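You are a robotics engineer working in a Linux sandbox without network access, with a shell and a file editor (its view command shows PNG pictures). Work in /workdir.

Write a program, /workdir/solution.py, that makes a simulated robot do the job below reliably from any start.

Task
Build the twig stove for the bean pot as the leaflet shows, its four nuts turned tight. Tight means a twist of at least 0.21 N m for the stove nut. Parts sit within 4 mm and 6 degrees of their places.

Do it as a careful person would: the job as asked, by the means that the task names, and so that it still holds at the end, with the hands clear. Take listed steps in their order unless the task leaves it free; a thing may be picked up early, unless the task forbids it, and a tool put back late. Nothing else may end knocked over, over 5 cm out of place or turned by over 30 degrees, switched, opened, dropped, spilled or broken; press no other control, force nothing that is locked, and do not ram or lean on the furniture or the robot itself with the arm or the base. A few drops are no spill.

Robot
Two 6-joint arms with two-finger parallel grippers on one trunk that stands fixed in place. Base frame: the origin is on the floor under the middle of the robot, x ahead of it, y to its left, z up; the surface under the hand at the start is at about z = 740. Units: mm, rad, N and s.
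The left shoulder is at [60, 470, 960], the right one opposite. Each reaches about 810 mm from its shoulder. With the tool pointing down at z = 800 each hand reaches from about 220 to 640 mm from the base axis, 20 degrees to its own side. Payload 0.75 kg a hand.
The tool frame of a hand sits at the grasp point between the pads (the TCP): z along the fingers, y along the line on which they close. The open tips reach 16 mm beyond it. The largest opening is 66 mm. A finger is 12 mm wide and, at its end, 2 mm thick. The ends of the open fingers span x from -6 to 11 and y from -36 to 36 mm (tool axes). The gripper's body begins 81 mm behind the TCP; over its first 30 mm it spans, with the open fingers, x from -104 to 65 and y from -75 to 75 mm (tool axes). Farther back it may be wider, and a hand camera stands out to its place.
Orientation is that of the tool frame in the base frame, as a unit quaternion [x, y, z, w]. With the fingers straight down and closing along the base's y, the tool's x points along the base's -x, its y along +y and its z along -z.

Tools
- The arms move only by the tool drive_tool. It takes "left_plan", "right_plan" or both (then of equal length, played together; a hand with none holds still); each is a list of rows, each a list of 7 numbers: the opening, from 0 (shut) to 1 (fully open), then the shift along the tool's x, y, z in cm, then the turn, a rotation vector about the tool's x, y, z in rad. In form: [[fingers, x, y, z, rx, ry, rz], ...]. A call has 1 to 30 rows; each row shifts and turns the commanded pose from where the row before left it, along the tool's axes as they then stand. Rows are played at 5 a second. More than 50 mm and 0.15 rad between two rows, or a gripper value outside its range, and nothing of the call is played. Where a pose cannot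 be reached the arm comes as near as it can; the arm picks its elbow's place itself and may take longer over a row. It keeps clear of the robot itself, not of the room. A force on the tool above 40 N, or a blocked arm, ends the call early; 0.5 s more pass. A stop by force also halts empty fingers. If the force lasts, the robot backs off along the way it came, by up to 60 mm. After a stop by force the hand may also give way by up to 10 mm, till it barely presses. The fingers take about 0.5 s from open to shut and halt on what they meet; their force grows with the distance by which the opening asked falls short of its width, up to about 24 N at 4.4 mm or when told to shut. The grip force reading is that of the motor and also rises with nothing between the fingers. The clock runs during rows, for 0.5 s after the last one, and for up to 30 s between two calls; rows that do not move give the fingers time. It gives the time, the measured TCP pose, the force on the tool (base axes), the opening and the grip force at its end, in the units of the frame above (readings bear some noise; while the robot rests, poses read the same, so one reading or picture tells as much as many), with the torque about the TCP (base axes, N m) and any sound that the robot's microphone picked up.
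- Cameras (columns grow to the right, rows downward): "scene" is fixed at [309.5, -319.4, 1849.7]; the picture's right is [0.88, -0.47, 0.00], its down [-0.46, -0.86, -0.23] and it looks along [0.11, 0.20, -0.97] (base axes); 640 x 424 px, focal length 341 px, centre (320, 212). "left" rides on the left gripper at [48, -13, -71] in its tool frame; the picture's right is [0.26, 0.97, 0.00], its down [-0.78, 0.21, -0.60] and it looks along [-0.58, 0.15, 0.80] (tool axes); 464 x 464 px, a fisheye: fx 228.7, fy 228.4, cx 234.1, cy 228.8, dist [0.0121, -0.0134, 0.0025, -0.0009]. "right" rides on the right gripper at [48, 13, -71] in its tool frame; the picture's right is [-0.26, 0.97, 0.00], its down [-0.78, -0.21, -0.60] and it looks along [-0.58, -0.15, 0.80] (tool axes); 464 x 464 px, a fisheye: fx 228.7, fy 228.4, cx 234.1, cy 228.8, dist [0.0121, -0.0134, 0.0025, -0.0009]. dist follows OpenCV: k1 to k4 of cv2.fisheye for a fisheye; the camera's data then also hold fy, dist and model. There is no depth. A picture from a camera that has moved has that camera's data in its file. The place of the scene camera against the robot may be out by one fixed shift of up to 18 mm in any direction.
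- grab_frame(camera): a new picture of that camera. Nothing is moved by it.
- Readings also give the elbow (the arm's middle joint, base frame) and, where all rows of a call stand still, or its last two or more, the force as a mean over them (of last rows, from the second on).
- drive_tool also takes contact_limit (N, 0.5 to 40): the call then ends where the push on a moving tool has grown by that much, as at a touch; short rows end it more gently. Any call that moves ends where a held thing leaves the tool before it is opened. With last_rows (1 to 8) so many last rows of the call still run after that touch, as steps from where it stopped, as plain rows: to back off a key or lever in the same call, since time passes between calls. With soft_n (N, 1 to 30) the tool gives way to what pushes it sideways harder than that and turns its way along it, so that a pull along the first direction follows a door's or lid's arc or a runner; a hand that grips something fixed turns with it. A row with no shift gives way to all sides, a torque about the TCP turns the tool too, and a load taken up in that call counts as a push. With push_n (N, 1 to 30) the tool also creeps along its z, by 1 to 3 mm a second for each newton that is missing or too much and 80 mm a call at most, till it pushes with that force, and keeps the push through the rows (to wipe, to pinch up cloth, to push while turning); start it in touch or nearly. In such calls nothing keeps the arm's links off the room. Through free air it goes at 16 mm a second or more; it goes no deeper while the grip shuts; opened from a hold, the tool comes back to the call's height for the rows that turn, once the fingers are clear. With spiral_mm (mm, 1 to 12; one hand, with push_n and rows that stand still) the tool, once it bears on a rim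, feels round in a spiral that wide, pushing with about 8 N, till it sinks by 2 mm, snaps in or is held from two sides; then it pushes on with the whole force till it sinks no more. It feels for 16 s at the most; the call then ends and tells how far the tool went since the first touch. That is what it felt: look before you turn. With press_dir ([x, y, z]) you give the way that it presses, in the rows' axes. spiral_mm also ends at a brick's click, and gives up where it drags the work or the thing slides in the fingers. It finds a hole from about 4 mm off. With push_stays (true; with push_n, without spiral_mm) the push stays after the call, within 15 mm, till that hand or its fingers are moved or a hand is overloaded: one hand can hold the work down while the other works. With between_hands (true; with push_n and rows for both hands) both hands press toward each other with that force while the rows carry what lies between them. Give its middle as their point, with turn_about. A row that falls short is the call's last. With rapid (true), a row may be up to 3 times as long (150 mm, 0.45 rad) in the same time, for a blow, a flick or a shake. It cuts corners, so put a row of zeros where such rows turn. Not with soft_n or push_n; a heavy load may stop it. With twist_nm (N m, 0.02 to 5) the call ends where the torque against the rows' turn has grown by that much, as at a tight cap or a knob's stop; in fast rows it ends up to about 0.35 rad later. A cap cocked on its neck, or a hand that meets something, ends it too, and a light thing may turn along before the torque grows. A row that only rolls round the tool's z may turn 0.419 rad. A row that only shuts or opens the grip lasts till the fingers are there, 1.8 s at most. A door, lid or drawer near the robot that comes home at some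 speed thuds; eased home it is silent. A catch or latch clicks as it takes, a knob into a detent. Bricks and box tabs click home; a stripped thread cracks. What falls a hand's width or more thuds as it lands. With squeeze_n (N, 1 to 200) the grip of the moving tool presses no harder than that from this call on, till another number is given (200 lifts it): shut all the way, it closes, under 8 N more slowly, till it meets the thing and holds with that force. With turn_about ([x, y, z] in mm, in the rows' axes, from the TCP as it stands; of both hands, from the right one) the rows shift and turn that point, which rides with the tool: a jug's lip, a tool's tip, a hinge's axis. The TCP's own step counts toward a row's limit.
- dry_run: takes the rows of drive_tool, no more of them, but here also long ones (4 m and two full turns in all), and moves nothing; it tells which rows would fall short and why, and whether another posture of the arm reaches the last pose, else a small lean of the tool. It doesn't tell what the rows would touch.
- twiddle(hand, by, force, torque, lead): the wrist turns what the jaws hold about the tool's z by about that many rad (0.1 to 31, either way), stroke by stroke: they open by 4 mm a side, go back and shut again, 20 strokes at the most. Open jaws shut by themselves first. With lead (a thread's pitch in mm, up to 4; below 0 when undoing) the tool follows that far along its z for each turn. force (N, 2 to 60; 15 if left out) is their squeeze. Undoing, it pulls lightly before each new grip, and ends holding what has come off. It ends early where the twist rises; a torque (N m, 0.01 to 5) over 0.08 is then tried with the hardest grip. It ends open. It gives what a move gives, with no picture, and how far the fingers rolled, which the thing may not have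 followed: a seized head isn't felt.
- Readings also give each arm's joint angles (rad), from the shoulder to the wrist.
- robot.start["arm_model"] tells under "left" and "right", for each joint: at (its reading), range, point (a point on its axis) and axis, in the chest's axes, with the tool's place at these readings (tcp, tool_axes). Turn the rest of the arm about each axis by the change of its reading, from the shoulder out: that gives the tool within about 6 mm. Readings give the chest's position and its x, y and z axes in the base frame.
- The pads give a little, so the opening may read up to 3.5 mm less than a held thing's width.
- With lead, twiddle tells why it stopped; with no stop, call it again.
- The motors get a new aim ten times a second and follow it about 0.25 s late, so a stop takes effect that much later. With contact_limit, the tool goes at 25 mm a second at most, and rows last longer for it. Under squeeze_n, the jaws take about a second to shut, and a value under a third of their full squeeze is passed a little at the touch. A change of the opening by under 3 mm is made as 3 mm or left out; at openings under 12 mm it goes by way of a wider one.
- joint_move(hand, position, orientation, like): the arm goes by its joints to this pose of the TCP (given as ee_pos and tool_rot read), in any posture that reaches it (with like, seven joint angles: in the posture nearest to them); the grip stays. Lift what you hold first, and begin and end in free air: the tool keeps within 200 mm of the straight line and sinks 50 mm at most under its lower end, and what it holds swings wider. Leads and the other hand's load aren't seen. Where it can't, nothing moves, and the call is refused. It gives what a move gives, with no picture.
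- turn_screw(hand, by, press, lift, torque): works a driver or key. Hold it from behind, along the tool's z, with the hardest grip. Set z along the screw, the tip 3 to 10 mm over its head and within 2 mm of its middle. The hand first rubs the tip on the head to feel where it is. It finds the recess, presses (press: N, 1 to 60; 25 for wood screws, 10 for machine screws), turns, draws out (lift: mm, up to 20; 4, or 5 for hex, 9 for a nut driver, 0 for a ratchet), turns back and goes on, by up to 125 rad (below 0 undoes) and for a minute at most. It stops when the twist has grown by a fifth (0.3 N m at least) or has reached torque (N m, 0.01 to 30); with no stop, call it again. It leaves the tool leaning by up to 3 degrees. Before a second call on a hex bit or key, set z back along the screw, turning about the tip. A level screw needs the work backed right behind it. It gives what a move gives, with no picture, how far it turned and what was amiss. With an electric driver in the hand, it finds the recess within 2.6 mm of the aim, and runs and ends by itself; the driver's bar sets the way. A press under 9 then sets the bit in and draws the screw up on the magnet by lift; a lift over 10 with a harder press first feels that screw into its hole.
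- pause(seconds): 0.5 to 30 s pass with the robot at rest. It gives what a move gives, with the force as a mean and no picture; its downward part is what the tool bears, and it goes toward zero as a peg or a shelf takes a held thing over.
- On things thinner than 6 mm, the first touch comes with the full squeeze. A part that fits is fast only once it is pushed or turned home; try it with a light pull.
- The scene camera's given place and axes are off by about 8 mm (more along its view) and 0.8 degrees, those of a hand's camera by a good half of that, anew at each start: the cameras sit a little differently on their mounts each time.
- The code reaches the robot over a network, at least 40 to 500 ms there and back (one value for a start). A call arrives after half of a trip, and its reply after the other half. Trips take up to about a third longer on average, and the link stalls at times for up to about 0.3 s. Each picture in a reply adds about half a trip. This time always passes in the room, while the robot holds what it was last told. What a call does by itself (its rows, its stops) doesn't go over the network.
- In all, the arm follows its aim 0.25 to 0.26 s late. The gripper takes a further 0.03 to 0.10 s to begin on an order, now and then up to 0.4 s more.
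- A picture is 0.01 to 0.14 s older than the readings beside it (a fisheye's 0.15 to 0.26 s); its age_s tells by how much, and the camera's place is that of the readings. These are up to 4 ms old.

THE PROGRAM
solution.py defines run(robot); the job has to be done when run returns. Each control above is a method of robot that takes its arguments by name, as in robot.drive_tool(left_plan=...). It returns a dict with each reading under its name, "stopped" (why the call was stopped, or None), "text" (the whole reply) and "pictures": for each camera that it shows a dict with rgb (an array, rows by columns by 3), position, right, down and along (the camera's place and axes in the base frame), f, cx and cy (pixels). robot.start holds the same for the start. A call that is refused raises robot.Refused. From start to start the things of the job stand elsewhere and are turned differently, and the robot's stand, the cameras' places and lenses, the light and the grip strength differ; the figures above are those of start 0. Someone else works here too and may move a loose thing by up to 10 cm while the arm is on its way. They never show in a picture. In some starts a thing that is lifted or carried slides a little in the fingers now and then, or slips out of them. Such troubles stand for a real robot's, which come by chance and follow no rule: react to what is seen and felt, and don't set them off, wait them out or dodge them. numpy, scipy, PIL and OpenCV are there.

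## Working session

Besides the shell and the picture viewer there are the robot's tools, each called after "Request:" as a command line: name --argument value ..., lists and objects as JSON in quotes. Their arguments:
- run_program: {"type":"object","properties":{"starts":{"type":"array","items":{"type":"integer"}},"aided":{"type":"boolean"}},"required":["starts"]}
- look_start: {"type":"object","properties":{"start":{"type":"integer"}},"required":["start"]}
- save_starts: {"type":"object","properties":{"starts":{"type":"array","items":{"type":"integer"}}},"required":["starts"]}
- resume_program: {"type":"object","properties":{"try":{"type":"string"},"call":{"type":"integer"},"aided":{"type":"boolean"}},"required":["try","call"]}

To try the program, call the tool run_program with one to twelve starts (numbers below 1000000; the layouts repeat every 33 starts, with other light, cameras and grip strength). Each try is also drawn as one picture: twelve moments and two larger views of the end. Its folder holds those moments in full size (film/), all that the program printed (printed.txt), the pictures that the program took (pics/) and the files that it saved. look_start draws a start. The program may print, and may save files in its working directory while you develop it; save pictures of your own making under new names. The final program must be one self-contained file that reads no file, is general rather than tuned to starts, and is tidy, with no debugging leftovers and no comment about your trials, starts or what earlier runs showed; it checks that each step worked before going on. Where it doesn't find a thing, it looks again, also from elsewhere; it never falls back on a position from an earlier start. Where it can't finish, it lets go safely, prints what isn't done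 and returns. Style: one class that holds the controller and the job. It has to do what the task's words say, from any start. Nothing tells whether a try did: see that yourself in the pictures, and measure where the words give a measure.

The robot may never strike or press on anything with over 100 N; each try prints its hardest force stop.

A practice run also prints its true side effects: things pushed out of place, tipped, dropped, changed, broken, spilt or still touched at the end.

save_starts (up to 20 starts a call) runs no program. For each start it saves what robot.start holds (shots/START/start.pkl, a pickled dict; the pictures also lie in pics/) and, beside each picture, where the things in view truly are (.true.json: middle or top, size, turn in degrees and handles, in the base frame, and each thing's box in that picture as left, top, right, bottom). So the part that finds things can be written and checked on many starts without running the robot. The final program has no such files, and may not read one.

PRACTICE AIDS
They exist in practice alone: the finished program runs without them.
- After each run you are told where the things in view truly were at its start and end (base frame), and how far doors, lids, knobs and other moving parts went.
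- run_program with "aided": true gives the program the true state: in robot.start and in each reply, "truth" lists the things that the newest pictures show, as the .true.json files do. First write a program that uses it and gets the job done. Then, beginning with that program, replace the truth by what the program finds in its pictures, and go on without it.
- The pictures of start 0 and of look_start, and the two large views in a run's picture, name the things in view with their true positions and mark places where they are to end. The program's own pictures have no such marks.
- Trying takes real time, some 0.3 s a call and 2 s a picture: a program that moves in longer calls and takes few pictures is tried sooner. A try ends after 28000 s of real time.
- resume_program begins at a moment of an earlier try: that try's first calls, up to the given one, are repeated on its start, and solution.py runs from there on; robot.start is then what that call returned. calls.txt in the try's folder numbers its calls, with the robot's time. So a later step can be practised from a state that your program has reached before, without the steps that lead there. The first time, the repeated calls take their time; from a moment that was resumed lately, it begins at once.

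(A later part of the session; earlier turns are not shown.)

```bash
cd /workdir/dev; cat src/h_plan.py src/i_handle.py
```

```text
    # ---- planning

    @staticmethod
    def effort(arm, tools, opening, lift, things):
        """How awkward each of these poses of the tool is, with the way up from it; infinite if it can't be had.

        Poses that leave the fingertips too little room are raised a little, in place.
        """
        leeway = np.min([arm.leeway(arm.solve(raised(tools, height))) for height in (0, lift)], 0)
        balls = Hand(opening).balls(arm.sign)
        margins = np.outer(np.minimum(0.06 * (17 - balls[:, 2]), 7), (0, 0, 0, 1))
        gaps = np.full(len(tools), -10.0)
        reached = (leeway > -0.01) & (tools[:, 2, 2] < -0.25)
        gaps[reached] = clearance(tools[reached], balls + margins, things, 8.0)
        rises = np.where(gaps > -3.5, np.clip(2 - gaps, 0, 4.5), 0)
        tools[:, 2, 3] += rises
        gaps[rises > 0] = clearance(tools[rises > 0], balls + margins, things, 8.0)
        able = gaps > -6
        cramped = able & (gaps < 0.3)
        able[cramped] = clearance(tools[cramped], balls + 0.35 * margins, things, 8.0) > -1
        efforts = (40 * np.maximum(0.25 - leeway, 0) ** 2 + (10 - 100 * leeway) * (leeway < 0.07)
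                   + 0.03 * (8 - gaps) ** 2 + 3 * cramped + 0.2 * rises + 2 * (1 + tools[:, 2, 2]) + 8 * tools[:, 2, 1] ** 2)
        return np.where(able, efforts, np.inf)

    def grip_efforts(self, part, frame, gape, lift, shunned, for_good=False):
        """The efforts and the tool's poses for the part at this pose, by arm, fold and grip.

        Unless it is to stay there for good, the shoulder has to be strong enough to lift it.
        """
        kind, things = part.kind, self.things(part) + list(shunned)
        tools = np.array([kind.squared(frame) @ kind.folds[:, None] @ kind.grips] * 2)
        efforts = np.zeros(tools.shape[:3])
        for (side, arm), width in itertools.product(enumerate(self.arms), np.unique(kind.widths)):
            chosen = np.broadcast_to(kind.widths == width, efforts.shape[1:])
            some = tools[side, chosen]
            overload = np.maximum(arm.overload(arm.solve(some), kind.weight, frame[:3, 3]) + 0.07, 0)
            efforts[side, chosen] = (self.effort(arm, some, min(width + 2 * gape, 66), lift, things)
                                     + (10 if for_good else 600) * overload ** 2)
            tools[side, chosen] = some
        return efforts + kind.strains, tools

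    def taking(self, part, *shunned):
        """The efforts and the tool's poses for taking the part from where it is."""
        return self.grip_efforts(part, part.pose, part.kind.gape, self.depth(part) + 15, shunned)

    def putting(self, part, place, *shunned):
        """The efforts of putting the part there, by arm and grip."""
        frame, lift = raised(place.pose, place.fall), place.entry + 10 - place.fall
        return self.grip_efforts(part, frame, 5, lift, shunned, place.host is not self.board)[0].min(1)

    def depth(self, part):
        """How far the part has to be lifted to be clear of what is around it."""
        heights = np.arange(5, 125, 5)
        gaps = clearance(poses(np.outer(heights, Z), np.eye(3)) @ part.pose, part.shape.balls, self.things(part))
        return heights[np.argmax(gaps > 4.5)]

    def seats(self, kind):
        host = next(part for part in self.parts if part.kind is TOPS) if kind in (NUTS, RESTS) else self.base
        return [Place(host, frame, kind.entry, kind.fall, 0.0) for frame in kind.seats]

    def vacant(self, kind):
        fitted = [part for part in self.parts if part.kind is kind and part.fitted]
        return [seat for seat in self.seats(kind) if not any(map(seat.has, fitted))]

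    def loose(self, *kinds):
        return [part for part in self.parts if part.kind in kinds and not part.fitted]

    def holder(self, part):
        return next((arm for arm in self.arms if arm.load is part), None)

    def free_spots(self, part, things):
        """Some poses on the board, in its frame, with room for the part and the fingers."""
        spots = grid(-260, 160, -424, 424, 4)
        places = carry(self.board.pose, spots)
        empty = clearance(poses(places, np.eye(3)), np.array([(0, 0, 6, 0.0), (0, 0, 15, 0)]), things, 5.0) > 3
        borne = (np.abs(spots[:, :2]) + (44 if part.kind is GRATES else 24) <= BOARD.bounds[1, :2]).all(1)
        around, found = grid(-120, 120, -120, 120, 4), []
        for poise in part.kind.poises:
            local = carry(inverse(poise), around + carry(poise, part.shape.middle))
            needed = norm(local - np.clip(local, *part.shape.bounds)) < (16 if part.kind.small else 8)
            free = borne & (cv2.erode(np.uint8(empty).reshape(106, -1), np.uint8(needed).reshape(61, 61)).ravel() > 0)
            handy = [(250, 90, TABLE), (250, -90, TABLE), (400, -200, TABLE), (380, 200, TABLE), part.middle]
            chosen = {norm(places[free] - point).argmin() for point in handy if free.any()}
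            found += [pose(spots[free][index]) @ poise for index in chosen]
        return found

    def parkings(self, part, *shunned):
        """The places where the part can be left for the other hand, or for another grip."""
        kind, things = part.kind, self.things(part) + list(shunned)
        slots = self.seats(kind) + self.seats(FRONTS) * (kind is WALLS) if kind is self.step is not NUTS else []
        places = ([Place(self.board, rack, 0 if kind in (PANS, GRATES, TOPS) else 18) for rack in kind.racks]
                  + [Place(slot.host, slot.frame, kind.entry, kind.fall) for slot in slots]
                  + [Place(self.board, spot) for spot in self.free_spots(part, things)])
        others = [thing.middle for thing in things if thing.kind is kind or thing.kind is FRONTS]
        return [place for place in places if clearance(place.pose[None], part.shape.balls, things)[0] > -2
                and all(norm(other - carry(place.pose, part.shape.middle)) > 12 for other in others)]

    def relays(self, part, seat):
        """The seat and the parking places, with the effort of the rest of the way from each."""
        places = [seat] + self.parkings(part)
        efforts = np.array([self.putting(part, place).ravel() for place in places])
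        links = (efforts[:, None] + efforts).min(2) + RELAY_EFFORT
        onward = np.array([place.onward for place in places])
        for _ in range(3):
            onward = np.minimum(onward, (links + onward).min(1))
        for place, effort in zip(places, onward):
            place.onward = effort
        return places

    def next_pair(self, parts, seats):
        """The part to fit next and its seat, of like parts that are shared out among the seats at the least effort.

        The easiest goes first, unless another would be hemmed in later on.
        """
        for part, seat in itertools.product(parts, seats):
            if seat.has(part):
                return part, seat

        def joined(take, put):
            return min((take + put).min(), min(take.min(), 15) + min(put.min(), 15) + RELAY_EFFORT)

        def rank(pair):
            seat, part = seats[pair[0]], parts[pair[1]]
            others = [Thing(part.shape, other.pose) for other in seats if other is not seat]
            later = joined(self.taking(part, *others)[0].min(1), self.putting(part, seat, *others))
            return part is not self.in_work, 3 * efforts[pair] - 2 * later

        takes = [self.taking(part)[0].min(1) for part in parts]
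        puts = [self.putting(parts[0], seat) for seat in seats]
        efforts = np.array([[joined(take, put) for take in takes] for put in puts])
        row, column = min(zip(*linear_sum_assignment(efforts)), key=rank)
        return parts[column], seats[row]

    def first_move(self, part, places):
        """The effort, the arm, its pose and its grip's width for the best way by one of these places."""
        efforts, tools = self.taking(part)
        efforts = efforts + np.min([self.putting(part, place) + place.onward for place in places], 0)[:, None]
        efforts += self.setbacks * self.random.random((2, 1, efforts.shape[2]))
        side, fold, grip = np.unravel_index(efforts.argmin(), efforts.shape)
        return efforts.min(), self.arms[side], tools[side, fold, grip], part.kind.widths[grip]

    # ---- taking and putting

    def find_again(self, arm, part):
        """Measures the pose of a loose part anew from close by, and gives it as the arm has to aim at it.

        Sheets show edge on, which tells little but how they lean.
        """
        picture = self.steady(self.look(arm), self.base if self.off_stove(part) < 10 else self.board)
        if part.kind in (WALLS, FRONTS):
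            match = self.locate(picture, part, part.pose, doubt((2, 1.2, 0.15), (1.5, 0.1, 1)))
        else:
            spread = doubt((4, 4, 2), (1.5, 1.5, 5) if part.kind.small else (1, 1, 2), inverse(part.pose) @ pose(part.middle))
            match = self.locate(picture, part, part.pose, spread, part.pose)
        self.note('again', part.kind.name, match.share, match.length, match.surprise, show(inverse(part.pose) @ match.pose)) #DEV
        if match.share < 0.44 - 0.02 * self.setbacks:
            raise Setback(f"the {part.kind.name} is not where it was")
        part.pose = match.pose
        return arm.tool @ arm.mount @ inverse(picture.frame) @ match.pose

    def check_hold(self, arm, picture, turn=5):
        """Measures how the hand holds its load, which may slide, and turn by some degrees, between the pads."""
        part, pinch = arm.load, arm.grip @ pose(PINCH)
        loose = part.kind is TOPS
        slips = [to_change(pose(-PINCH) @ arm.hold @ pinch) * [1, 0, 1, loose, 1, loose]]
        slips += [np.r_[0 * Y, angle * DEG * Y] for angle in (-40, -20, 0, 20, 40) if self.setbacks]
        guesses = [arm.tool @ pose(PINCH) @ from_change(slip) @ inverse(pinch) for slip in slips]
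        spread = doubt((2.5, 0.4, 2.5), (4, 5, 3) if loose else (0.6, turn, 0.6), pinch)
        match = self.locate(picture, part, guesses[0], spread, *guesses)
        self.note('hold', arm.width, match.share, int(match.length), match.surprise, show(pose(-PINCH) @ inverse(arm.tool) @ match.pose @ pinch)) #DEV
        if match.share < 0.3:
            raise Setback(f"the {part.kind.name} does not sit in the hand as it did")
        part.pose, arm.hold = match.pose, inverse(arm.tool) @ match.pose

    def sight(self, picture, place):
        """The pose of the place as the picture shows it, by its host or, if that is hidden, by the board."""
        for mark in (place.host, self.board):
            match = self.drift(picture, mark)
            if match.length > 300 and match.share > 0.4:
                return match.pose @ inverse(mark.pose) @ place.pose
            if match.length > 300 and mark is not self.board:
                raise Setback("the stove is not where it was")
        return place.pose

    def inspect(self, arm, part, place):
        """Checks that the part is in its place; gives the place's pose as the arm sees it, and the part's offset."""
        picture, play = self.look(arm), 3.5 * (part.kind is NUTS)
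        frame = self.sight(picture, place)
        spread = doubt((1.5, 1.5, 1.5 + play / 2), 3 if part.kind.small else 0.5, pose(part.shape.middle))
        match = Fit([picture], part.shape, frame @ pose(play * Z), spread, self.screens(picture, part)).best()
        self.mark(picture, part.shape, match) #DEV
        self.say('seated', part.kind.name, match.share, match.surprise, show(inverse(frame) @ match.pose)) #DEV
        if not place.bears_out(match):
            raise Setback(f"the {part.kind.name} is not where it was put")
        return frame, carry(inverse(frame), match.pose[:3, 3])

    def grasp(self, arm, tool, width, name):
        """Comes down to this pose of the tool, and shuts the fingers on a thing of this width."""
        self.settle(arm, raised(tool, 20), PINCH, (2.5, 2.5, 5))
        self.settle(arm, tool, PINCH, (1.5, 1.5, 2))
        self.set_fingers(arm, 0, squeeze_n=200)
        self.note('gripped', arm.width, width) #DEV
        if not -3.5 < arm.width - width < 2.5 or arm.width < 0.6:
            raise Setback(f"the fingers did not get the {name}")

    def take(self, arm, part, tool, width):
        """Grips the part at this pose of the tool and lifts it clear."""
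        lift, grip = self.depth(part) + 12, inverse(part.pose) @ tool
        self.travel(arm, raised(tool, 28), min(width + 2 * part.kind.gape, 66))
        seen = self.find_again(arm, part)
        if norm(to_change(inverse(tool) @ seen @ grip) / [14, 14, 14, 0.3, 0.3, 0.3]) > 1:
            raise Setback(f"the {part.kind.name} has moved")
        self.grasp(arm, seen @ grip, width, part.kind.name)
        arm.load, arm.grip, arm.hold = part, grip, inverse(arm.tool) @ seen
        self.slide(arm, raised(arm.tool, lift), 6, rest=1)
        self.check_hold(arm, self.look(arm))

    def aim(self, arm, place, fold, turn=2):
        """The tool's pose that has the load in its place, by a fresh look."""
        picture = self.look(arm)
        self.check_hold(arm, picture, turn)
        return self.sight(picture, place) @ fold @ inverse(arm.hold)

    @staticmethod
    def astray(arm, place, tool):
        """How far the load's foot is above its place, at the most, and how far it is beside it."""
        (x0, y0, z0), (x1, y1, _) = arm.load.shape.bounds
        foot = carry(arm.hold, [(0, 0, 0)] if arm.load.kind.round else list(itertools.product((x0, x1), (y0, y1), [z0])))
        misses = carry(arm.tool, foot) - carry(tool, foot)
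        return (misses @ place.up).max(), norm(np.cross(misses, place.up)).max()

    def lower(self, arm, place, tool, start, end):
        """Lowers the load from one height over its place to another; if it meets something, rubs it round on that."""
        foot = arm.hold[:3, 3]
        for wanted in np.arange(start - 3, end - 9, -3):
            self.slide(arm, place.over(tool, wanted))
            miss = carry(tool, foot) - carry(arm.tool, foot)
            height = -miss @ place.up
            self.note('lower', wanted, miss, arm.force) #DEV
            if height < end + 1.5:
                return
            if height > wanted + 6:
                break
            arm.trim = np.clip(arm.trim + 0.5 * (miss + height * place.up), -9, 9)
        if place.entry:
            self.rub(arm, place.over(tool, height - 6))

    def rub(self, arm, tool):
        """Moves round this pose of the tool in a spiral."""
        shares = np.linspace(0, 1, 28)
        spiral = np.interp(shares, (0, 0.75, 1), (1, 4, 0)) * np.exp(7j * np.pi * shares)
        shifts = np.c_[spiral.real, spiral.imag, 0 * shares] + arm.trim
        self.play(arm, [arm.solve(arm.leaned(pose(shift) @ tool)) for shift in shifts], rest=1)
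        self.note('rubbed', (tool - arm.tool)[:3, 3], arm.force) #DEV

    def insert(self, arm, place, fold):
        """Brings the load down into its place."""
        tool, inside = self.aim(arm, place, fold, 5), max(place.entry - 9, place.fall)
        for attempt in range(5):
            self.settle(arm, place.over(tool, place.entry + 8), arm.hold[:3, 3], (1.2, 1.2, 4))
            tool = self.aim(arm, place, fold, 5 if attempt else 2)
            self.lower(arm, place, tool, place.entry + 8, inside)
            tool = self.aim(arm, place, fold)
            height, aside = self.astray(arm, place, tool)
            self.note('in', attempt, height, aside, rotation_vector(tool @ inverse(arm.tool)) / DEG) #DEV
            if place.fall + 2.5 < height < place.entry - 3:
                self.slide(arm, place.over(tool, place.fall + 3), 5)
                self.lower(arm, place, tool, place.fall + 3, place.fall)
                tool = self.aim(arm, place, fold)
                height, aside = self.astray(arm, place, tool)
                self.note('down', attempt, height, aside, rotation_vector(tool @ inverse(arm.tool)) / DEG) #DEV
            if height < place.fall + 4 + place.entry / 25 and aside < (4.5 + place.entry / 25 if place.entry else 10):
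                self.say('inserted', arm.load.kind.name, attempt, height, aside) #DEV
                return
        raise Setback(f"the {arm.load.kind.name} does not go into its place")

    def withdraw(self, arm):
        self.play(arm, self.pace(arm, arm.rise(arm.target, arm.tool_at(arm.target)[2, 3] + 38), 8), rest=1)

    def let_go(self, arm):
        """Opens the fingers a little, if they are shut, and draws them up."""
        arm.load = None
        if not arm.opening:
            self.set_fingers(arm, min(max(arm.width + 11, 14), 66))
        self.withdraw(arm)

    def put(self, arm, places):
        """Puts the load in the best of these places, and checks that it stays there."""
        part, options = arm.load, []
        for place in places:
            tools = place.over(place.pose, place.fall) @ part.kind.folds @ inverse(arm.hold)
            efforts = self.effort(arm, tools, min(arm.width + 10, 66), place.entry + 10 - place.fall, self.things())
            options.append((efforts.min() + place.onward, place, part.kind.folds[efforts.argmin()]))
        effort, place, fold = min(options, key=lambda option: option[0])
        self.note('put', effort) #DEV
        if np.isinf(effort):
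            raise Setback(f"the {part.kind.name} can't be put down as it is held")
        self.travel(arm, place.over(place.pose, place.entry + 14) @ fold @ inverse(arm.hold))
        self.checkpoint('hover') #DEV
        self.note('joints', arm.joints) #DEV
        self.insert(arm, place, fold)
        self.let_go(arm)
        part.pose = place.pose
        if place.host is self.board:
            self.find_again(arm, part)
        else:
            self.inspect(arm, part, place)

    def move(self, part, places):
        """Takes the part, unless a hand has it already, and puts it in the best of these places."""
        self.in_work, arm = part, self.holder(part)
        if arm is None:
            effort, arm, tool, width = self.first_move(part, places)
            self.say('move', part.kind.name, effort, arm.side, len(places)) #DEV
            if np.isinf(effort):
                raise Setback(f"no hand can take the {part.kind.name} to its place")
            self.take(arm, part, tool, width)
        self.put(arm, places)

    # ---- turning the nuts

    def stroke(self, seat):
        """The arm and the tool's poses for the best clockwise stroke about the stud of this seat."""
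        options = []
        for arm, grip in itertools.product(self.arms, NUTS.grips[NUTS.grips[:, 2, 2] < -0.6]):
            tools = seat.over(seat.pose, 2) @ spins(36)[::-1] @ grip
            efforts = self.effort(arm, tools.copy(), 42, 25, self.things(*self.loose(NUTS)))
            for count in (4, 6, 8, 10, 12, 15, 20, 29):
                arcs = (np.arange(36)[:, None] + np.arange(count)) % 36
                arc = arcs[efforts[arcs].max(1).argmin()]
                options.append((efforts[arc].max() + 3 * (1 + grip[2, 2]) + 15 / count, arm, tools[arc]))
        effort, arm, tools = min(options, key=lambda option: option[0])
        self.say('stroke', effort, arm.side, len(tools), np.arccos(-tools[0, 2, 2]) / DEG) #DEV
        if np.isinf(effort):
            raise Setback("no hand can turn the nut")
        return arm, tools

    def tighten(self, nut, seat):
        """Turns the nut down, stroke by stroke, till the twist is enough."""
        arm, tools = self.stroke(seat)
        self.travel(arm, seat.over(tools[0], 25), 42)
        frame, offset = self.inspect(arm, nut, seat)
        tools = frame @ pose(offset * [1, 1, 0]) @ inverse(seat.pose) @ tools
        self.settle(arm, tools[0], PINCH, (2, 2, 2))
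        bites = 0
        for _ in range(int(36 * (max(offset[2], 0) + 1.5) / (len(tools) - 1)) + 3):
            path = self.pace(arm, arm.solve(pose(arm.trim) @ tools), 60 if bites else 105)
            arm.opening = 0
            bitten = self.play(arm, [arm.target, *path], rapid=True, twist_nm=TIGHT)
            bites += bitten
            if not 22 < arm.width < 31:
                raise Setback("the fingers did not get the nut on its stud")
            done = norm(arm.solve(tools) - arm.joints).argmin()
            self.note('stroked', bites, done, arm.width, np.array(self.robot.last[arm.side + '_torque'])) #DEV
            if bites == 2:
                self.let_go(arm)
                self.swing(arm, arm.target)
                if self.inspect(arm, nut, seat)[1][2] > 2:
                    raise Setback("the nut binds before it is down")
                return
            arm.opening = 42
            back = [arm.target, *arm.solve(pose(arm.trim) @ tools[done::-1])]
            self.play(arm, [arm.target, *self.pace(arm, back, 125)], rapid=True)
            if bitten:
                self.swing(arm, arm.target)
            miss = carry(tools[0], PINCH) - carry(arm.tool, PINCH)
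            self.note('    back', miss) #DEV
            arm.trim = np.clip(arm.trim + 0.3 * miss, -9, 9)
        raise Setback("the nut does not get tight")
```

Request:
run_program --starts '[61,42,55,37,39,43]' --aided true

```text
start 61: the program ran to its end; ended at 1653 s after 916 calls; force stops 0; side effects: none; picture: runs/051_start61/film.png
truly, at the start (base frame, mm): stove base middle [558.0, 21.0, 821.0], turned -92.0 degrees; ash pan middle [621.0, 184.0, 763.0], turned -92.0 degrees; fire grate middle [496.0, 187.0, 766.0], turned -92.0 degrees; fire brick middle [598.0, -111.0, 795.0], turned -2.0 degrees; fire brick middle [596.0, -159.0, 795.0], turned -2.0 degrees; fire brick middle [595.0, -207.0, 795.0], turned -2.0 degrees; stove wall middle [585.0, -373.0, 801.0], turned -2.0 degrees; stove wall middle [586.0, -333.0, 801.0], turned -2.0 degrees; stove wall middle [587.0, -293.0, 801.0], turned -2.0 degrees; stove front middle [589.0, -253.0, 801.0], turned -2.0 degrees; stove top middle [591.0, 348.0, 771.0], turned -92.0 degrees; pot rest middle [516.0, -137.0, 774.0], turned -151.0 degrees; pot rest middle [396.0, -2.0, 774.0], turned -82.0 degrees; pot rest middle [666.0, -121.0, 774.0], turned 162.0 degrees; pot rest middle [471.0, -320.0, 774.0], turned 63.0 degrees; twig bar middle [521.0, -402.0, 770.0], turned -11.0 degrees
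truly, at the end (base frame, mm): stove base middle [487.0, 32.0, 821.0], turned -89.0 degrees; ash pan middle [511.0, 32.0, 783.0], turned -89.0 degrees; fire grate middle [511.0, 31.0, 801.0], turned 91.0 degrees; fire brick middle [510.0, -27.0, 815.0], turned 2.0 degrees; fire brick middle [569.0, 33.0, 815.0], turned -90.0 degrees; fire brick middle [510.0, 91.0, 815.0], turned -179.0 degrees; stove wall middle [587.0, -371.0, 801.0], turned -1.0 degrees; stove wall middle [588.0, -331.0, 801.0], turned -1.0 degrees; stove wall middle [585.0, -298.0, 801.0], turned 179.0 degrees; stove front middle [590.0, -251.0, 801.0], turned -1.0 degrees; stove top middle [591.0, 349.0, 771.0], turned -91.0 degrees; pot rest middle [517.0, -137.0, 774.0], turned -151.0 degrees; pot rest middle [431.0, -211.0, 777.0], turned 42.0 degrees; pot rest middle [668.0, -120.0, 774.0], turned 163.0 degrees; pot rest middle [473.0, -320.0, 774.0], turned 63.0 degrees; twig bar middle [523.0, -401.0, 770.0], turned -11.0 degrees

start 42: the program ran to its end; ended at 363 s after 153 calls; force stops 0; side effects: none; picture: runs/051_start42/film.png
truly, at the start (base frame, mm): stove base middle [519.0, -108.0, 821.0], turned -90.0 degrees; ash pan middle [564.0, 39.0, 763.0], turned -4.0 degrees; fire grate middle [452.0, 57.0, 766.0], turned -90.0 degrees; fire brick middle [562.0, -238.0, 795.0], turned 0.0 degrees; fire brick middle [562.0, -286.0, 795.0], turned 0.0 degrees; fire brick middle [562.0, -334.0, 795.0], turned 0.0 degrees; stove wall middle [557.0, -501.0, 801.0], turned 0.0 degrees; stove wall middle [557.0, -461.0, 801.0], turned 0.0 degrees; stove wall middle [557.0, -421.0, 801.0], turned 0.0 degrees; stove front middle [557.0, -381.0, 801.0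], turned 0.0 degrees; stove top middle [542.0, 220.0, 771.0], turned -90.0 degrees; pot rest middle [465.0, -271.0, 774.0], turned 17.0 degrees; pot rest middle [326.0, -343.0, 774.0], turned 45.0 degrees; pot rest middle [447.0, -418.0, 774.0], turned -20.0 degrees; pot rest middle [323.0, -452.0, 774.0], turned 15.0 degrees; twig bar middle [360.0, -321.0, 770.0], turned 91.0 degrees
truly, at the end (base frame, mm): stove base middle [426.0, -114.0, 821.0], turned -94.0 degrees; ash pan middle [564.0, 39.0, 763.0], turned -4.0 degrees; fire grate middle [452.0, 57.0, 766.0], turned -90.0 degrees; fire brick middle [562.0, -238.0, 795.0], turned 0.0 degrees; fire brick middle [562.0, -286.0, 795.0], turned 0.0 degrees; fire brick middle [562.0, -334.0, 795.0], turned 0.0 degrees; stove wall middle [557.0, -501.0, 801.0], turned 0.0 degrees; stove wall middle [557.0, -461.0, 801.0], turned 0.0 degrees; stove wall middle [557.0, -421.0, 801.0], turned 0.0 degrees; stove front middle [557.0, -381.0, 801.0], turned 0.0 degrees; stove top middle [542.0, 220.0, 771.0], turned -90.0 degrees; pot rest middle [465.0, -271.0, 774.0], turned 17.0 degrees; pot rest middle [326.0, -343.0, 774.0], turned 45.0 degrees; pot rest middle [447.0, -418.0, 774.0], turned -20.0 degrees; pot rest middle [323.0, -452.0, 774.0], turned 15.0 degrees; twig bar middle [360.0, -321.0, 770.0], turned 91.0 degrees

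start 55: the program ran to its end; ended at 1360 s after 821 calls; force stops 4, the hardest at 52 N; side effects: stove wall0 is still touched; picture: runs/051_start55/film.png
truly, at the start (base frame, mm): stove base middle [462.0, -169.0, 821.0], turned -88.0 degrees; ash pan middle [514.0, -2.0, 763.0], turned -88.0 degrees; fire grate middle [278.0, -130.0, 762.0], turned -163.0 degrees; fire brick middle [511.0, -298.0, 795.0], turned 2.0 degrees; fire brick middle [512.0, -346.0, 795.0], turned 2.0 degrees; fire brick middle [514.0, -394.0, 795.0], turned 2.0 degrees; stove wall middle [516.0, -561.0, 801.0], turned 2.0 degrees; stove wall middle [514.0, -521.0, 801.0], turned 2.0 degrees; stove wall middle [513.0, -481.0, 801.0], turned 2.0 degrees; stove front middle [511.0, -441.0, 801.0], turned 2.0 degrees; stove top middle [473.0, 159.0, 771.0], turned -88.0 degrees; pot rest middle [315.0, -266.0, 774.0], turned 156.0 degrees; pot rest middle [301.0, -534.0, 774.0], turned 150.0 degrees; pot rest middle [604.0, -303.0, 762.0], turned -15.0 degrees; pot rest middle [302.0, -335.0, 774.0], turned -81.0 degrees; twig bar middle [305.0, -433.0, 770.0], turned -124.0 degrees
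truly, at the end (base frame, mm): stove base middle [392.0, -74.0, 821.0], turned -127.0 degrees; ash pan middle [412.0, -89.0, 783.0], turned -127.0 degrees; fire grate middle [413.0, -90.0, 801.0], turned -127.0 degrees; fire brick middle [457.0, -124.0, 815.0], turned 53.0 degrees; fire brick middle [446.0, -43.0, 815.0], turned 143.0 degrees; fire brick middle [375.0, -136.0, 815.0], turned 144.0 degrees; stove wall middle [353.0, -45.0, 933.0], turned 53.0 degrees; stove wall middle [470.0, -133.0, 821.0], turned 53.0 degrees; stove wall middle [513.0, -479.0, 801.0], turned 2.0 degrees; stove front middle [512.0, -439.0, 801.0], turned 2.0 degrees; stove top middle [473.0, 159.0, 771.0], turned -88.0 degrees; pot rest middle [348.0, -359.0, 777.0], turned 104.0 degrees; pot rest middle [301.0, -534.0, 774.0], turned 150.0 degrees; pot rest middle [604.0, -303.0, 762.0], turned -15.0 degrees; pot rest middle [303.0, -335.0, 774.0], turned -81.0 degrees; twig bar middle [305.0, -433.0, 770.0], turned -124.0 degrees
too many setbacks

start 37: the program ran to its end; ended at 1247 s after 706 calls; force stops 1, the hardest at 42 N; side effects: none; picture: runs/051_start37/film.png
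truly, at the start (base frame, mm): stove base middle [419.0, -108.0, 821.0], turned -90.0 degrees; ash pan middle [477.0, 57.0, 763.0], turned -90.0 degrees; fire grate middle [352.0, 57.0, 766.0], turned -90.0 degrees; fire brick middle [462.0, -238.0, 795.0], turned 0.0 degrees; fire brick middle [462.0, -286.0, 795.0], turned 0.0 degrees; fire brick middle [462.0, -334.0, 795.0], turned 0.0 degrees; stove wall middle [457.0, -501.0, 801.0], turned 0.0 degrees; stove wall middle [457.0, -461.0, 801.0], turned 0.0 degrees; stove wall middle [457.0, -421.0, 801.0], turned 0.0 degrees; stove front middle [457.0, -381.0, 801.0], turned 0.0 degrees; stove top middle [442.0, 220.0, 771.0], turned -90.0 degrees; pot rest middle [329.0, -506.0, 774.0], turned 131.0 degrees; pot rest middle [387.0, -296.0, 774.0], turned 177.0 degrees; pot rest middle [347.0, -366.0, 774.0], turned -167.0 degrees; pot rest middle [208.0, -193.0, 762.0], turned -162.0 degrees; twig bar middle [253.0, -233.0, 770.0], turned -63.0 degrees
truly, at the end (base frame, mm): stove base middle [403.0, -68.0, 821.0], turned -111.0 degrees; ash pan middle [426.0, -77.0, 783.0], turned -111.0 degrees; fire grate middle [426.0, -77.0, 801.0], turned -111.0 degrees; fire brick middle [406.0, -131.0, 815.0], turned -21.0 degrees; fire brick middle [447.0, -21.0, 815.0], turned 159.0 degrees; fire brick middle [482.0, -97.0, 815.0], turned -111.0 degrees; stove wall middle [495.0, -103.0, 821.0], turned 69.0 degrees; stove wall middle [459.0, -459.0, 801.0], turned 0.0 degrees; stove wall middle [398.0, -146.0, 821.0], turned -21.0 degrees; stove front middle [459.0, -379.0, 801.0], turned 0.0 degrees; stove top middle [443.0, 220.0, 771.0], turned -90.0 degrees; pot rest middle [331.0, -506.0, 774.0],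 turned 131.0 degrees; pot rest middle [389.0, -296.0, 774.0], turned 177.0 degrees; pot rest middle [349.0, -366.0, 774.0], turned -167.0 degrees; pot rest middle [208.0, -193.0, 762.0], turned -162.0 degrees; twig bar middle [255.0, -233.0, 770.0], turned -63.0 degrees

start 39: the program ran to its end; ended at 1514 s after 931 calls; force stops 0; side effects: stove wall0 is still touched; picture: runs/051_start39/film.png
truly, at the start (base frame, mm): stove base middle [419.0, -108.0, 821.0], turned -90.0 degrees; ash pan middle [477.0, 57.0, 763.0], turned -90.0 degrees; fire grate middle [352.0, 57.0, 766.0], turned -90.0 degrees; fire brick middle [462.0, -238.0, 795.0], turned 0.0 degrees; fire brick middle [462.0, -286.0, 795.0], turned 0.0 degrees; fire brick middle [462.0, -334.0, 795.0], turned 0.0 degrees; stove wall middle [457.0, -501.0, 801.0], turned 0.0 degrees; stove wall middle [457.0, -461.0, 801.0], turned 0.0 degrees; stove wall middle [457.0, -421.0, 801.0], turned 0.0 degrees; stove front middle [457.0, -381.0, 801.0], turned 0.0 degrees; stove top middle [442.0, 220.0, 771.0], turned -90.0 degrees; pot rest middle [554.0, -431.0, 762.0], turned -107.0 degrees; pot rest middle [328.0, -413.0, 774.0], turned 90.0 degrees; pot rest middle [267.0, -376.0, 774.0], turned 170.0 degrees; pot rest middle [209.0, -325.0, 762.0], turned -47.0 degrees; twig bar middle [347.0, -548.0, 758.0], turned -9.0 degrees
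truly, at the end (base frame, mm): stove base middle [405.0, -81.0, 821.0], turned -103.0 degrees; ash pan middle [428.0, -85.0, 783.0], turned -103.0 degrees; fire grate middle [429.0, -85.0, 801.0], turned -103.0 degrees; fire brick middle [442.0, -30.0, 815.0], turned -13.0 degrees; fire brick middle [486.0, -99.0, 815.0], turned 77.0 degrees; fire brick middle [415.0, -143.0, 815.0], turned -13.0 degrees; stove wall middle [446.0, -421.0, 801.0], turned 179.0 degrees; stove wall middle [446.0, -14.0, 821.0], turned -13.0 degrees; stove wall middle [411.0, -159.0, 821.0], turned -13.0 degrees; stove front middle [459.0, -378.0, 801.0], turned 0.0 degrees; stove top middle [443.0, 222.0, 771.0], turned -90.0 degrees; pot rest middle [554.0, -431.0, 762.0], turned -107.0 degrees; pot rest middle [330.0, -411.0, 774.0], turned 90.0 degrees; pot rest middle [269.0, -375.0, 774.0], turned 170.0 degrees; pot rest middle [209.0, -325.0, 762.0], turned -47.0 degrees; twig bar middle [347.0, -548.0, 758.0], turned -9.0 degrees
too many setbacks

start 43: the program ran to its end; ended at 1926 s after 1044 calls; force stops 0; side effects: stove nut3 is still touched; picture: runs/051_start43/film.png
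truly, at the start (base frame, mm): stove base middle [400.0, -96.0, 821.0], turned 92.0 degrees; ash pan middle [477.0, 57.0, 763.0], turned -90.0 degrees; fire grate middle [352.0, 57.0, 766.0], turned -90.0 degrees; fire brick middle [462.0, -238.0, 795.0], turned 0.0 degrees; fire brick middle [462.0, -286.0, 795.0], turned 0.0 degrees; fire brick middle [462.0, -334.0, 795.0], turned 0.0 degrees; stove wall middle [457.0, -501.0, 801.0], turned 0.0 degrees; stove wall middle [457.0, -461.0, 801.0], turned 0.0 degrees; stove wall middle [457.0, -421.0, 801.0], turned 0.0 degrees; stove front middle [457.0, -381.0, 801.0], turned 0.0 degrees; stove top middle [442.0, 220.0, 771.0], turned -90.0 degrees; pot rest middle [328.0, -479.0, 774.0], turned 89.0 degrees; pot rest middle [389.0, -227.0, 774.0], turned 63.0 degrees; pot rest middle [259.0, -88.0, 774.0], turned -7.0 degrees; pot rest middle [395.0, -529.0, 774.0], turned -67.0 degrees; twig bar middle [259.0, -461.0, 770.0], turned 28.0 degrees
truly, at the end (base frame, mm): stove base middle [349.0, -97.0, 821.0], turned 90.0 degrees; ash pan middle [327.0, -97.0, 783.0], turned -90.0 degrees; fire grate middle [328.0, -96.0, 801.0], turned -90.0 degrees; fire brick middle [325.0, -157.0, 815.0], turned 1.0 degrees; fire brick middle [325.0, -39.0, 815.0], turned -1.0 degrees; fire brick middle [281.0, -97.0, 814.0], turned 90.0 degrees; stove wall middle [326.0, -22.0, 821.0], turned 180.0 degrees; stove wall middle [324.0, -173.0, 821.0], turned 0.0 degrees; stove wall middle [249.0, -98.0, 821.0], turned -90.0 degrees; stove front middle [400.0, -98.0, 821.0], turned 90.0 degrees; stove top middle [326.0, -98.0, 881.0], turned 0.0 degrees; pot rest middle [329.0, -478.0, 774.0], turned 89.0 degrees;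 pot rest middle [298.0, -342.0, 777.0], turned -45.0 degrees; pot rest middle [396.0, -528.0, 774.0], turned -67.0 degrees; twig bar middle [260.0, -460.0, 770.0], turned 28.0 degrees; stove nut middle [250.0, -22.0, 882.0], turned -80.0 degrees
too many setbacks
```

```bash
cd /workdir/dev; for s in 61 42 55; do echo == $s; grep -E "SETBACK|CHECKPOINT (fitted|drawn|searched)|\* (draw|move|base|search)" ../runs/051_start$s/log.txt | cut -c1-150; done
```

```text
== 61
[38 82] * search 0 ['pot rest'] [[663.0, -122.0, 774.0], [312.0, -389.0, 751.0]]
[48 129] * search 1 [] []
[48 129] CHECKPOINT searched
[48 129] * move stove nut 4.59 left 34
[67 176] * move pot rest 0.06 right 36
[94 224] * draw [-95.66  -0.    -0.  ] 1.63 left [-113.   21.   29.]
[107 252] SETBACK stopped in row 5 (left hand): the arm was blocked; the commanded pose is now the measured one
[116 274] * base 0.62 7260.35 [-6.8  1.8  0.   0.2 -0.   1.4]
[116 274] * draw [-55.86  -0.    -0.  ] 0.58 left [-113.   21.   28.]
[129 304] SETBACK stopped in row 5 (left hand): the arm was blocked; the commanded pose is now the measured one
[138 322] * base 0.6 7247.54 [-7.   1.4 -0.2  0.   0.   1.2]
[138 322] CHECKPOINT drawn
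[138 322] * move ash pan 1.4 left 1
[165 370] CHECKPOINT fitted ash pan
[165 370] * move fire grate 0.87 left 1
[190 417] CHECKPOINT fitted fire grate
[190 417] CHECKPOINT drawn
[190 417] * move fire brick 0.54 right 1
[217 464] CHECKPOINT fitted fire brick
[217 464] * move fire brick 4.56 right 35
[240 503] * move fire brick 1.78 left 1
[268 550] CHECKPOINT fitted fire brick
[268 550] * move fire brick 8.15 right 35
[293 598] * move fire brick 3.47 left 1
[303 624] SETBACK stopped in row 4 (left hand): the held thing left the tool; the commanded pose is now the measured one
[313 647] * base 0.62 5611.35 [-0.2 -0.9  0.7 -0.3 -0.2 -0.2]
[319 668] * move fire brick 3.98 left 1
[346 727] CHECKPOINT fitted fire brick
[346 727] * move stove wall 2.42 right 1
[360 756] SETBACK the stove wall can't be put down as it is held
[448 893] SETBACK the stove wall does not go into its place
[526 1014] SETBACK the stove wall does not go into its place
[600 1145] SETBACK the stove wall does not go into its place
[662 1243] SETBACK the stove wall does not go into its place
[726 1345] SETBACK the stove wall does not go into its place
[785 1442] SETBACK the stove wall does not go into its place
[850 1544] SETBACK the stove wall does not go into its place
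[909 1637] SETBACK the stove wall does not go into its place
== 42
[37 74] * search 0 [] [[413.0, 149.0, 760.0], [369.0, -26.0, 760.0]]
[37 74] CHECKPOINT searched
[37 74] * move stove nut 4.9 left 40
[57 138] * move stove nut 5.17 right 32
[79 178] * draw [-95.74  -0.    -0.  ] 0.26 right [-113.  -21.   28.]
[101 224] * base 0.59 7280.92 [ 2.2 -7.2 -0.5  0.  -0.1 -4.1]
[101 224] CHECKPOINT drawn
[101 224] * move ash pan inf left 16
[101 224] SETBACK no hand can take the ash pan to its place
[108 243] * move ash pan inf left 16
[108 243] SETBACK no hand can take the ash pan to its place
[115 261] * move ash pan inf left 16
[115 261] SETBACK no hand can take the ash pan to its place
[123 283] * move ash pan inf left 16
[123 283] SETBACK no hand can take the ash pan to its place
[131 304] * move ash pan inf left 16
[131 304] SETBACK no hand can take the ash pan to its place
[138 322] * move ash pan inf left 16
[138 322] SETBACK no hand can take the ash pan to its place
[145 338] * move ash pan inf left 16
[145 338] SETBACK no hand can take the ash pan to its place
[152 355] * move ash pan inf left 16
[152 355] SETBACK no hand can take the ash pan to its place
== 55
[38 76] * search 0 [] []
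[38 76] CHECKPOINT searched
[38 76] * move stove nut 7.75 right 40
[58 128] * move pot rest 0.0 right 44
[83 164] * draw [-33.26  -0.    -0.  ] 0.3 right [-113.  -21.   28.]
[101 198] * base 0.63 7304.01 [ 1.9 -6.7 -0.6 -0.2 -0.1 -2.9]
[101 198] CHECKPOINT drawn
[101 198] * move ash pan 2.28 right 1
[126 236] CHECKPOINT fitted ash pan
[126 236] * move fire grate 0.1 right 1
[130 245] SETBACK stopped in row 7 (right hand): the force on the tool passed its limit at 40 N (the readings are from after the stop); the commanded 
[137 256] * base 0.58 6583.57 [-0.3  0.5 -0.6  0.2  0.1  0.3]
[141 265] * move fire grate 0.59 right 1
[168 303] CHECKPOINT fitted fire grate
[168 303] * draw [  0.   128.76   0.  ] 17.68 right [-113.   21.   29.]
[179 324] SETBACK stopped in row 5 (right hand): the held thing left the tool; the commanded pose is now the measured one
[188 341] * base 0.57 6844.93 [ -7.2 -24.   -0.3  -0.1   0.1 -11.5]
[188 341] * draw [  0. 101.   0.] 14.73 right [-113.   21.   29.]
[200 367] SETBACK stopped in row 5 (right hand): the held thing left the tool; the commanded pose is now the measured one
[209 385] * base 0.64 6763.72 [ -3.9 -17.1   1.   -0.2  -0.2  -6.9]
[209 385] * draw [ 0.   81.26  0.  ] 13.23 right [-113.   21.   29.]
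[218 406] SETBACK stopped in row 5 (right hand): the force on the tool passed its limit at 40 N (the readings are from after the stop); the commanded 
[226 418] * base 0.59 6469.0 [-4.6 -0.1 -0.5  0.3  0.1 -3.5]
[226 418] * draw [ 0.   73.72  0.  ] 8.46 left [-113.   21.   29.]
[251 469] * base 0.65 7150.36 [ -8.6 -31.8   1.   -0.1  -0.1 -14.8]
[251 469] CHECKPOINT drawn
[251 469] * move fire brick 0.0 right 1
[275 504] CHECKPOINT fitted fire brick
[275 504] * move fire brick 0.0 right 1
[300 539] CHECKPOINT fitted fire brick
[300 539] * move fire brick 0.23 right 1
[323 572] CHECKPOINT fitted fire brick
[323 572] * move stove wall 1.51 right 1
[333 590] SETBACK the stove wall can't be put down as it is held
[411 694] SETBACK the stove wall does not go into its place
[481 791] SETBACK the stove wall does not go into its place
[559 894] SETBACK the stove wall does not go into its place
[584 933] * move stove wall 2.44 right 1
[613 975] CHECKPOINT fitted stove wall
[613 975] * move stove wall 1.51 right 1
[650 1032] SETBACK the stove wall does not sit in the hand as it did
[658 1049] * base 0.55 4958.8 [-0.2 -0.5 -0.4 -0.2  0.  -0.2]
[724 1167] SETBACK the stove wall does not go into its place
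[732 1184] * base 0.66 4784.93 [-0.2  0.7 -0.3  0.1  0.1  0.2]
[745 1219] SETBACK stopped in row 21 (right hand): the force on the tool passed its limit at 47 N (the readings are from after the stop); the commande
[754 1241] * base 0.51 5044.48 [ 3.4 -4.9  1.7  0.5  0.1 -0.1]
[768 1267] SETBACK stopped in row 17 (right hand): the force on the tool passed its limit at 52 N (the readings are from after the stop); the commande
[776 1284] * base 0.65 4408.89 [-3.6  5.3 -1.3 -0.4 -0.1  0.1]
[810 1338] * move stove wall 2.92 left 1
[821 1360] SETBACK the stove wall can't be put down as it is held
```

```bash
cd /workdir/dev; cat src/e_arm.py
```

```text
# -------------------------------------------------------------------------------------- arms

class Hand:
    """The gripper at a given opening, in the tool frame."""

    EDGES = [((8.52, 0.97, 19.14), (19.09, 24.47, -34.31), 40), ((-0.9, 0.02, 17.08), (-24.04, 6.25, -48.32), 40),
             ((9.31, 0.04, 16.88), (-0.9, 0.02, 17.08), 8), ((9.31, 0.04, 16.88), (19.18, 6.14, -37.4), 20),
             ((2.65, 1.92, -0.66), (-15.69, 6.91, -52.02), 25), ((2.65, 1.92, -0.66), (10.57, 5.89, -40.8), 20)]
    SCREWS = [(12.45, 8.07, -61.2), (0.57, 7.9, -61.22), (-11.19, 7.68, -61.25)]
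    TIP = np.array([(9.3, 0, 17), (9.3, 2, 17), (-1, 0, 17), (-1, 2, 17)])
    KNEE = np.array([(19.5, 6, -38), (19.5, 25.5, -37), (-21, 5.5, -38), (-21, 25.5, -37)])
    ROOT = np.array([(x, y, z) for x in (-26, 19.5) for y in (6.5, 26.5) for z in (-50, -80)])
    BULGE = np.array([(18 + 11 * np.cos(angle), y, -48.5 + 11 * np.sin(angle))
                      for angle in np.linspace(-2, 2, 11) for y in (6.3, 26.5)])

    def __init__(self, opening):
        self.opening = opening

    def both(self, points):
        return [(points + Y * self.opening / 2) * [1, side, 1] for side in SIDES]

    def outline(self, eye):
        """The edges of the fingers that show to the hand's own camera."""
        points, runs = [], []
        for start, end, count in self.EDGES:
            points.append(start + np.linspace(0.04, 0.9, count)[:, None] * np.subtract(end, start))
            runs.append(np.tile(np.subtract(end, start) / count, (count, 1)))
        outward = np.array([rotation(Y * index * np.pi / 4)[0] for index in range(8)])
        for screw in self.SCREWS:
            points.append(screw + 0.9 * outward)
            runs.append(np.cross(Y, outward))
        runs = np.vstack(runs)
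        return np.vstack(self.both(np.vstack(points))), np.vstack([runs * [1, side, 1] for side in SIDES])

    def hides(self, points, eye):
        return np.zeros(len(points), bool)

    def pieces(self):
        """Corners of convex pieces that cover the fingers."""
        pieces = (np.vstack([self.TIP, self.KNEE]), np.vstack([self.KNEE, self.ROOT]), self.BULGE)
        return [finger for piece in pieces for finger in self.both(piece)]

    def fingers(self):
        """The fingers as a stack of boxes."""
        layers = [self.TIP + share * (self.KNEE - self.TIP) for share in (0, 0.1, 0.2, 0.35, 0.5, 0.75, 1)]
        pieces = [np.vstack(pair) for pair in zip(layers, layers[1:] + [np.vstack([self.ROOT, self.BULGE])])]
        return Shape([np.c_[finger.min(0), finger.max(0)] for piece in pieces for finger in self.both(piece)])

    def balls(self, camera_side):
        """Balls (x, y, z, radius) that cover the fingers, the gripper's body, the camera and the wrist."""
        balls = []
        for share in (0, 0.07, 0.15, 0.25, 0.38, 0.54, 0.74, 1):
            corners = self.TIP + share * (self.KNEE - self.TIP)
            radius = (corners[1, 1] - corners[0, 1]) / 2
            row = np.linspace(corners[:2].mean(0) - 0.7 * radius * X, corners[2:].mean(0) + 0.7 * radius * X, 3)
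            balls += [(*centre, radius) for centre in np.vstack(self.both(row - Z))]
        balls += [(*centre, 16) for centre in np.vstack(self.both(np.array([(-14, 16, -58), (16, 16, -54)])))]
        balls += [(x, y, -87, 15) for x in (-12, 10) for y in np.linspace(-64, 64, 9)]
        balls += [(55, 15 * camera_side, -79, 15), (34, 12 * camera_side, -85, 10)]
        balls += [(x, y, z, 15) for x, z in ((-48, -122), (-76, -119), (-98, -109)) for y in (-12, 12)]
        balls += [(0, 0, -115, 30)] + [(0, 0, z, 45) for z in (-150, -180, -210)]
        return np.array(balls)


class Arm:
    """One arm: its geometry, what has been learnt of its errors, and its latest readings.

    The six joints are waist, shoulder, elbow, forearm roll, wrist pitch and wrist roll. To get them
    to their `target`, their `command` allows for sag and runs ahead by a `lead` against friction.
    `trim` shifts the tool's goals by as much as it still misses them.
    """

    UPPER, CRANK, FORE, HAND = 305.85, 0.19595, 300.0, 199.8
    LOW = np.array([-2.4, -0.21, 0.36, -2.9, 0.3, -2.95])
    HIGH = np.array([2.4, 1.19, 2.8, 2.9, 2.16, 2.95])
    MOUNT = pose((48.3, 12.9, -70.6), Rotation.from_matrix(
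        [[-0.25668, -0.77553, -0.57677], [0.9665, -0.20576, -0.15345], [0.00033, -0.59684, 0.80236]]).as_matrix())
    LINK = Shape(rods=[(0, 0, 45, -40, 300)])
    ERROR_SPREAD = np.array([0.02, 0.03, 0.03, 0.04, 0.04, 0.08, 0.015, 0.015, 0.015, 0.015])

    def __init__(self, side):
        self.side = side
        self.sign = 1 if side == "right" else -1
        self.signs = np.array([self.sign, 1, 1, self.sign, 1, self.sign])
        self.shoulder = np.array([60, -470 * self.sign, 960.0])
        self.mount = np.diag([1, self.sign, 1, 1]) @ self.MOUNT @ np.diag([self.sign, 1, 1, 1])
        self.errors = np.zeros(10)
        self.joints = self.target = self.lead = self.command = np.zeros(6)
        self.trim = self.force = np.zeros(3)
        self.width = self.opening = 66.0
        self.load = self.grip = self.hold = None
        self.home, self.parked = pose((355, -455 * self.sign, 965), DOWN), True
        self.elbow_room = np.inf

    def links(self, joints):
        """The frames of the six joints and of the tool, by the drawings."""
        frame, frames = pose(self.shoulder), []
        reaches = (0, 0, self.UPPER, self.FORE, 0, 0)
        for axis, reach, angle in zip((Z, Y, Y, Z, Y, Z), reaches, joints + self.CRANK * np.array([0, 1, -1, 0, 0, 0])):
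            frame = frame @ pose(Z * reach, rotation(axis * angle))
            frames.append(frame)
        return frames + [frame @ pose(Z * self.HAND)]

    def jacobian(self, joints, point=(0, 0, 0)):
        """How a point of the tool shifts, and the tool turns, with each joint."""
        *frames, tool = self.links(joints)
        axes = np.array([frame[:3, column] for frame, column in zip(frames, (2, 1, 1, 2, 1, 2))])
        return np.hstack([np.cross(axes, carry(tool, point) - np.array(frames)[:, :3, 3]), axes]).T

    def burden(self, joints):
        """Roughly how hard the arm's weight turns each joint, in parts of the most that it can."""
        _, shoulder, elbow, roll, pitch, _ = joints.T
        level, steep = np.sin(shoulder + elbow), np.cos(shoulder + elbow)
        on_elbow = level + 0.3 * (steep * np.sin(pitch) * np.cos(roll) + level * np.cos(pitch))
        return np.array([0 * level, 0.8 * np.sin(shoulder + self.CRANK) + 0.5 * on_elbow, on_elbow,
                         -level * np.sin(pitch) * np.sin(roll),
                         level * np.cos(pitch) * np.cos(roll) + steep * np.sin(pitch), 0 * level]).T

    def bend(self, joints):
        """By how much the joints truly stand beyond their readings."""
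        return self.errors[:6] + np.r_[0, self.errors[6:], 0] * self.burden(joints)

    def tool_at(self, joints):
        return self.links(joints + self.bend(joints))[-1]

    @property
    def tool(self):
        return self.tool_at(self.joints)

    def tools_at(self, path):
        return np.array([self.tool_at(joints) for joints in path])

    def bulk(self):
        """The arm and its hand as things that can be in the way."""
        _, upper, fore, *_, tool = self.links(self.joints + self.bend(self.joints))
        return [Thing(self.LINK, upper), Thing(self.LINK, fore), Thing(GRIPPER, tool),
                Thing(Hand(self.width).fingers(), tool)]

    def balls(self):
        """Balls in the tool's frame that cover the hand and what it holds."""
        balls = Hand(max(self.width, self.opening)).balls(self.sign)
        if self.load:
            balls = np.vstack([balls, self.load.shape.balls @ self.hold.T + np.r_[self.hold[:3, 3], 0]])
        return balls

    def solve(self, tools):
        """The joint readings for one or more true poses of the tool; the elbow is straight if they are too far."""
        wrist = self.wrist(tools)
        cosine = np.clip((norm(wrist) ** 2 - self.UPPER ** 2 - self.FORE ** 2) / (2 * self.UPPER * self.FORE), -1, 1)
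        waist, elbow = np.arctan2(wrist[..., 1], wrist[..., 0]), np.arccos(cosine)
        shoulder = (np.arctan2(norm(wrist[..., :2]), wrist[..., 2])
                    - np.arctan2(self.FORE * np.sin(elbow), self.UPPER + self.FORE * cosine))
        rest = Rotation.from_euler("zy", -np.stack([waist, shoulder + elbow], -1)).as_matrix() @ tools[..., :3, :3]
        true = np.stack([waist, shoulder - self.CRANK, elbow + self.CRANK, np.arctan2(rest[..., 1, 2], rest[..., 0, 2]),
                         np.arccos(np.clip(rest[..., 2, 2], -1, 1)), np.arctan2(rest[..., 2, 1], -rest[..., 2, 0])], -1)
        return true - self.bend(true - self.bend(true))

    def wrist(self, tools):
        return tools[..., :3, 3] - self.HAND * tools[..., :3, 2] - self.shoulder

    def leaned(self, tool):
        """This pose of the tool; at the end of the reach, leaned back about the load's foot or the fingertips."""
        pivot, axis = pose(carry(tool, self.hold[:3, 3] if self.load else PINCH)), unit(np.cross(self.wrist(tool), Z))
        tools = np.array([pivot @ turned(axis * angle * DEG) @ inverse(pivot) @ tool for angle in np.linspace(0, 5, 21)])
        _, shoulder, elbow, *_ = self.solve(tools[:-1]).T
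        return tools[np.sum((shoulder > 1.15) | (elbow < 0.52))]

    def rise(self, joints, height):
        """The joints' way straight up to this height; it bends inward rather than straighten the elbow."""
        tool = self.tool_at(joints)
        climb = height - tool[2, 3]
        if climb < 1:
            return [joints]
        tools = np.array([raised(tool, step) for step in np.linspace(0, climb, int(climb / 20) + 2)[1:]])
        wrists, reach = self.wrist(tools), max(592, norm(self.wrist(tool)))
        excess = norm(wrists[:, :2]) - np.sqrt(reach ** 2 - wrists[:, 2] ** 2)
        tools[:, :2, 3] -= unit(wrists[:, :2]) * np.maximum(excess, 0)[:, None]
        return [joints, *np.clip(self.solve(tools), self.LOW + 0.04, self.HIGH - 0.04)]

    def leeway(self, joints):
        """How far the joints are from the nearest of their limits, or from taking the elbow to the wall."""
        outward = -self.sign * np.sin(joints[..., 0]) * (100 + self.UPPER * np.sin(joints[..., 1] + self.CRANK))
        limits = np.minimum((joints - self.LOW) * [1, 1, 0.45, 1, 1, 1], self.HIGH - joints).min(-1)
        return np.minimum(limits, (self.elbow_room - outward) / 150)

    def sag(self, joints):
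        """How far each joint's command has to stand off to bear the weight of the arm and its load."""
        loaded = 4e-6 * self.load.kind.weight * self.jacobian(joints)[2] if self.load else 0
        return loaded - np.array([0, 0.02, 0.007, 0.005, 0.005, 0]) * self.burden(joints)

    def slack(self, joints):
        """How far each joint's command has to run ahead to overcome its friction."""
        return (np.array([2.5, 5, 4, 3, 4, 1.5]) + np.array([0, 10, 4, 2, 2, 0]) * np.abs(self.burden(joints))) / 1000

    def read(self, reply):
        """Takes in the readings; the tool's position is read more finely than the joints."""
        joints = np.delete(reply[f"{self.side}_joint angles"], 2) * self.signs
        miss = reply[f"{self.side}_ee_pos"] - self.links(joints)[-1][:3, 3]
        joints = joints + np.linalg.pinv(self.jacobian(joints)[:3]) @ miss
        self.joints, self.width = joints, reply[f"{self.side}_width"]
        self.force = np.array(reply[f"{self.side}_ft_force"])
        if self.load:
            self.load.pose = self.tool @ self.hold

    def overload(self, joints, weight, point):
        """By how much the arm and a weight at this point are a greater burden than the shoulder can lift."""
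        return self.burden(joints)[..., 1] + weight * norm((point - self.shoulder)[:2]) / 7000 - 1.62

    def eased(self, joints):
        """These joint angles; but while the shoulder can't lift, other joints stand in for its short moves upward."""
        if not self.load or self.overload(self.joints, self.load.kind.weight, self.load.middle) < 0:
            return joints
        lack = np.clip(self.joints[1] - joints[1], 0, 0.04)
        motion = self.jacobian(joints, self.hold[:3, 3])[:3]
        waist, elbow, pitch = -lack * np.linalg.solve(motion[:, ::2], motion[:, 1])
        return joints + [waist, max(lack - 0.015, 0), elbow, 0, pitch, 0]

    def row(self, before, after):
        """The shift (cm) and the turn of the tool from one command to another."""
        return to_change(inverse(self.links(before)[-1]) @ self.links(after)[-1]) / [10, 10, 10, 1, 1, 1]

    def commands(self, path):
        """Moves the target along the path, and gives the commands that make the joints follow it."""
        result = []
        for joints in path:
            slack = self.slack(joints)
            self.target, self.lead = joints, np.clip(self.lead + 4 * (joints - self.target), -slack, slack)
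            result.append(np.clip(self.eased(joints) + self.sag(joints) + self.lead, self.LOW, self.HIGH))
        return result
```

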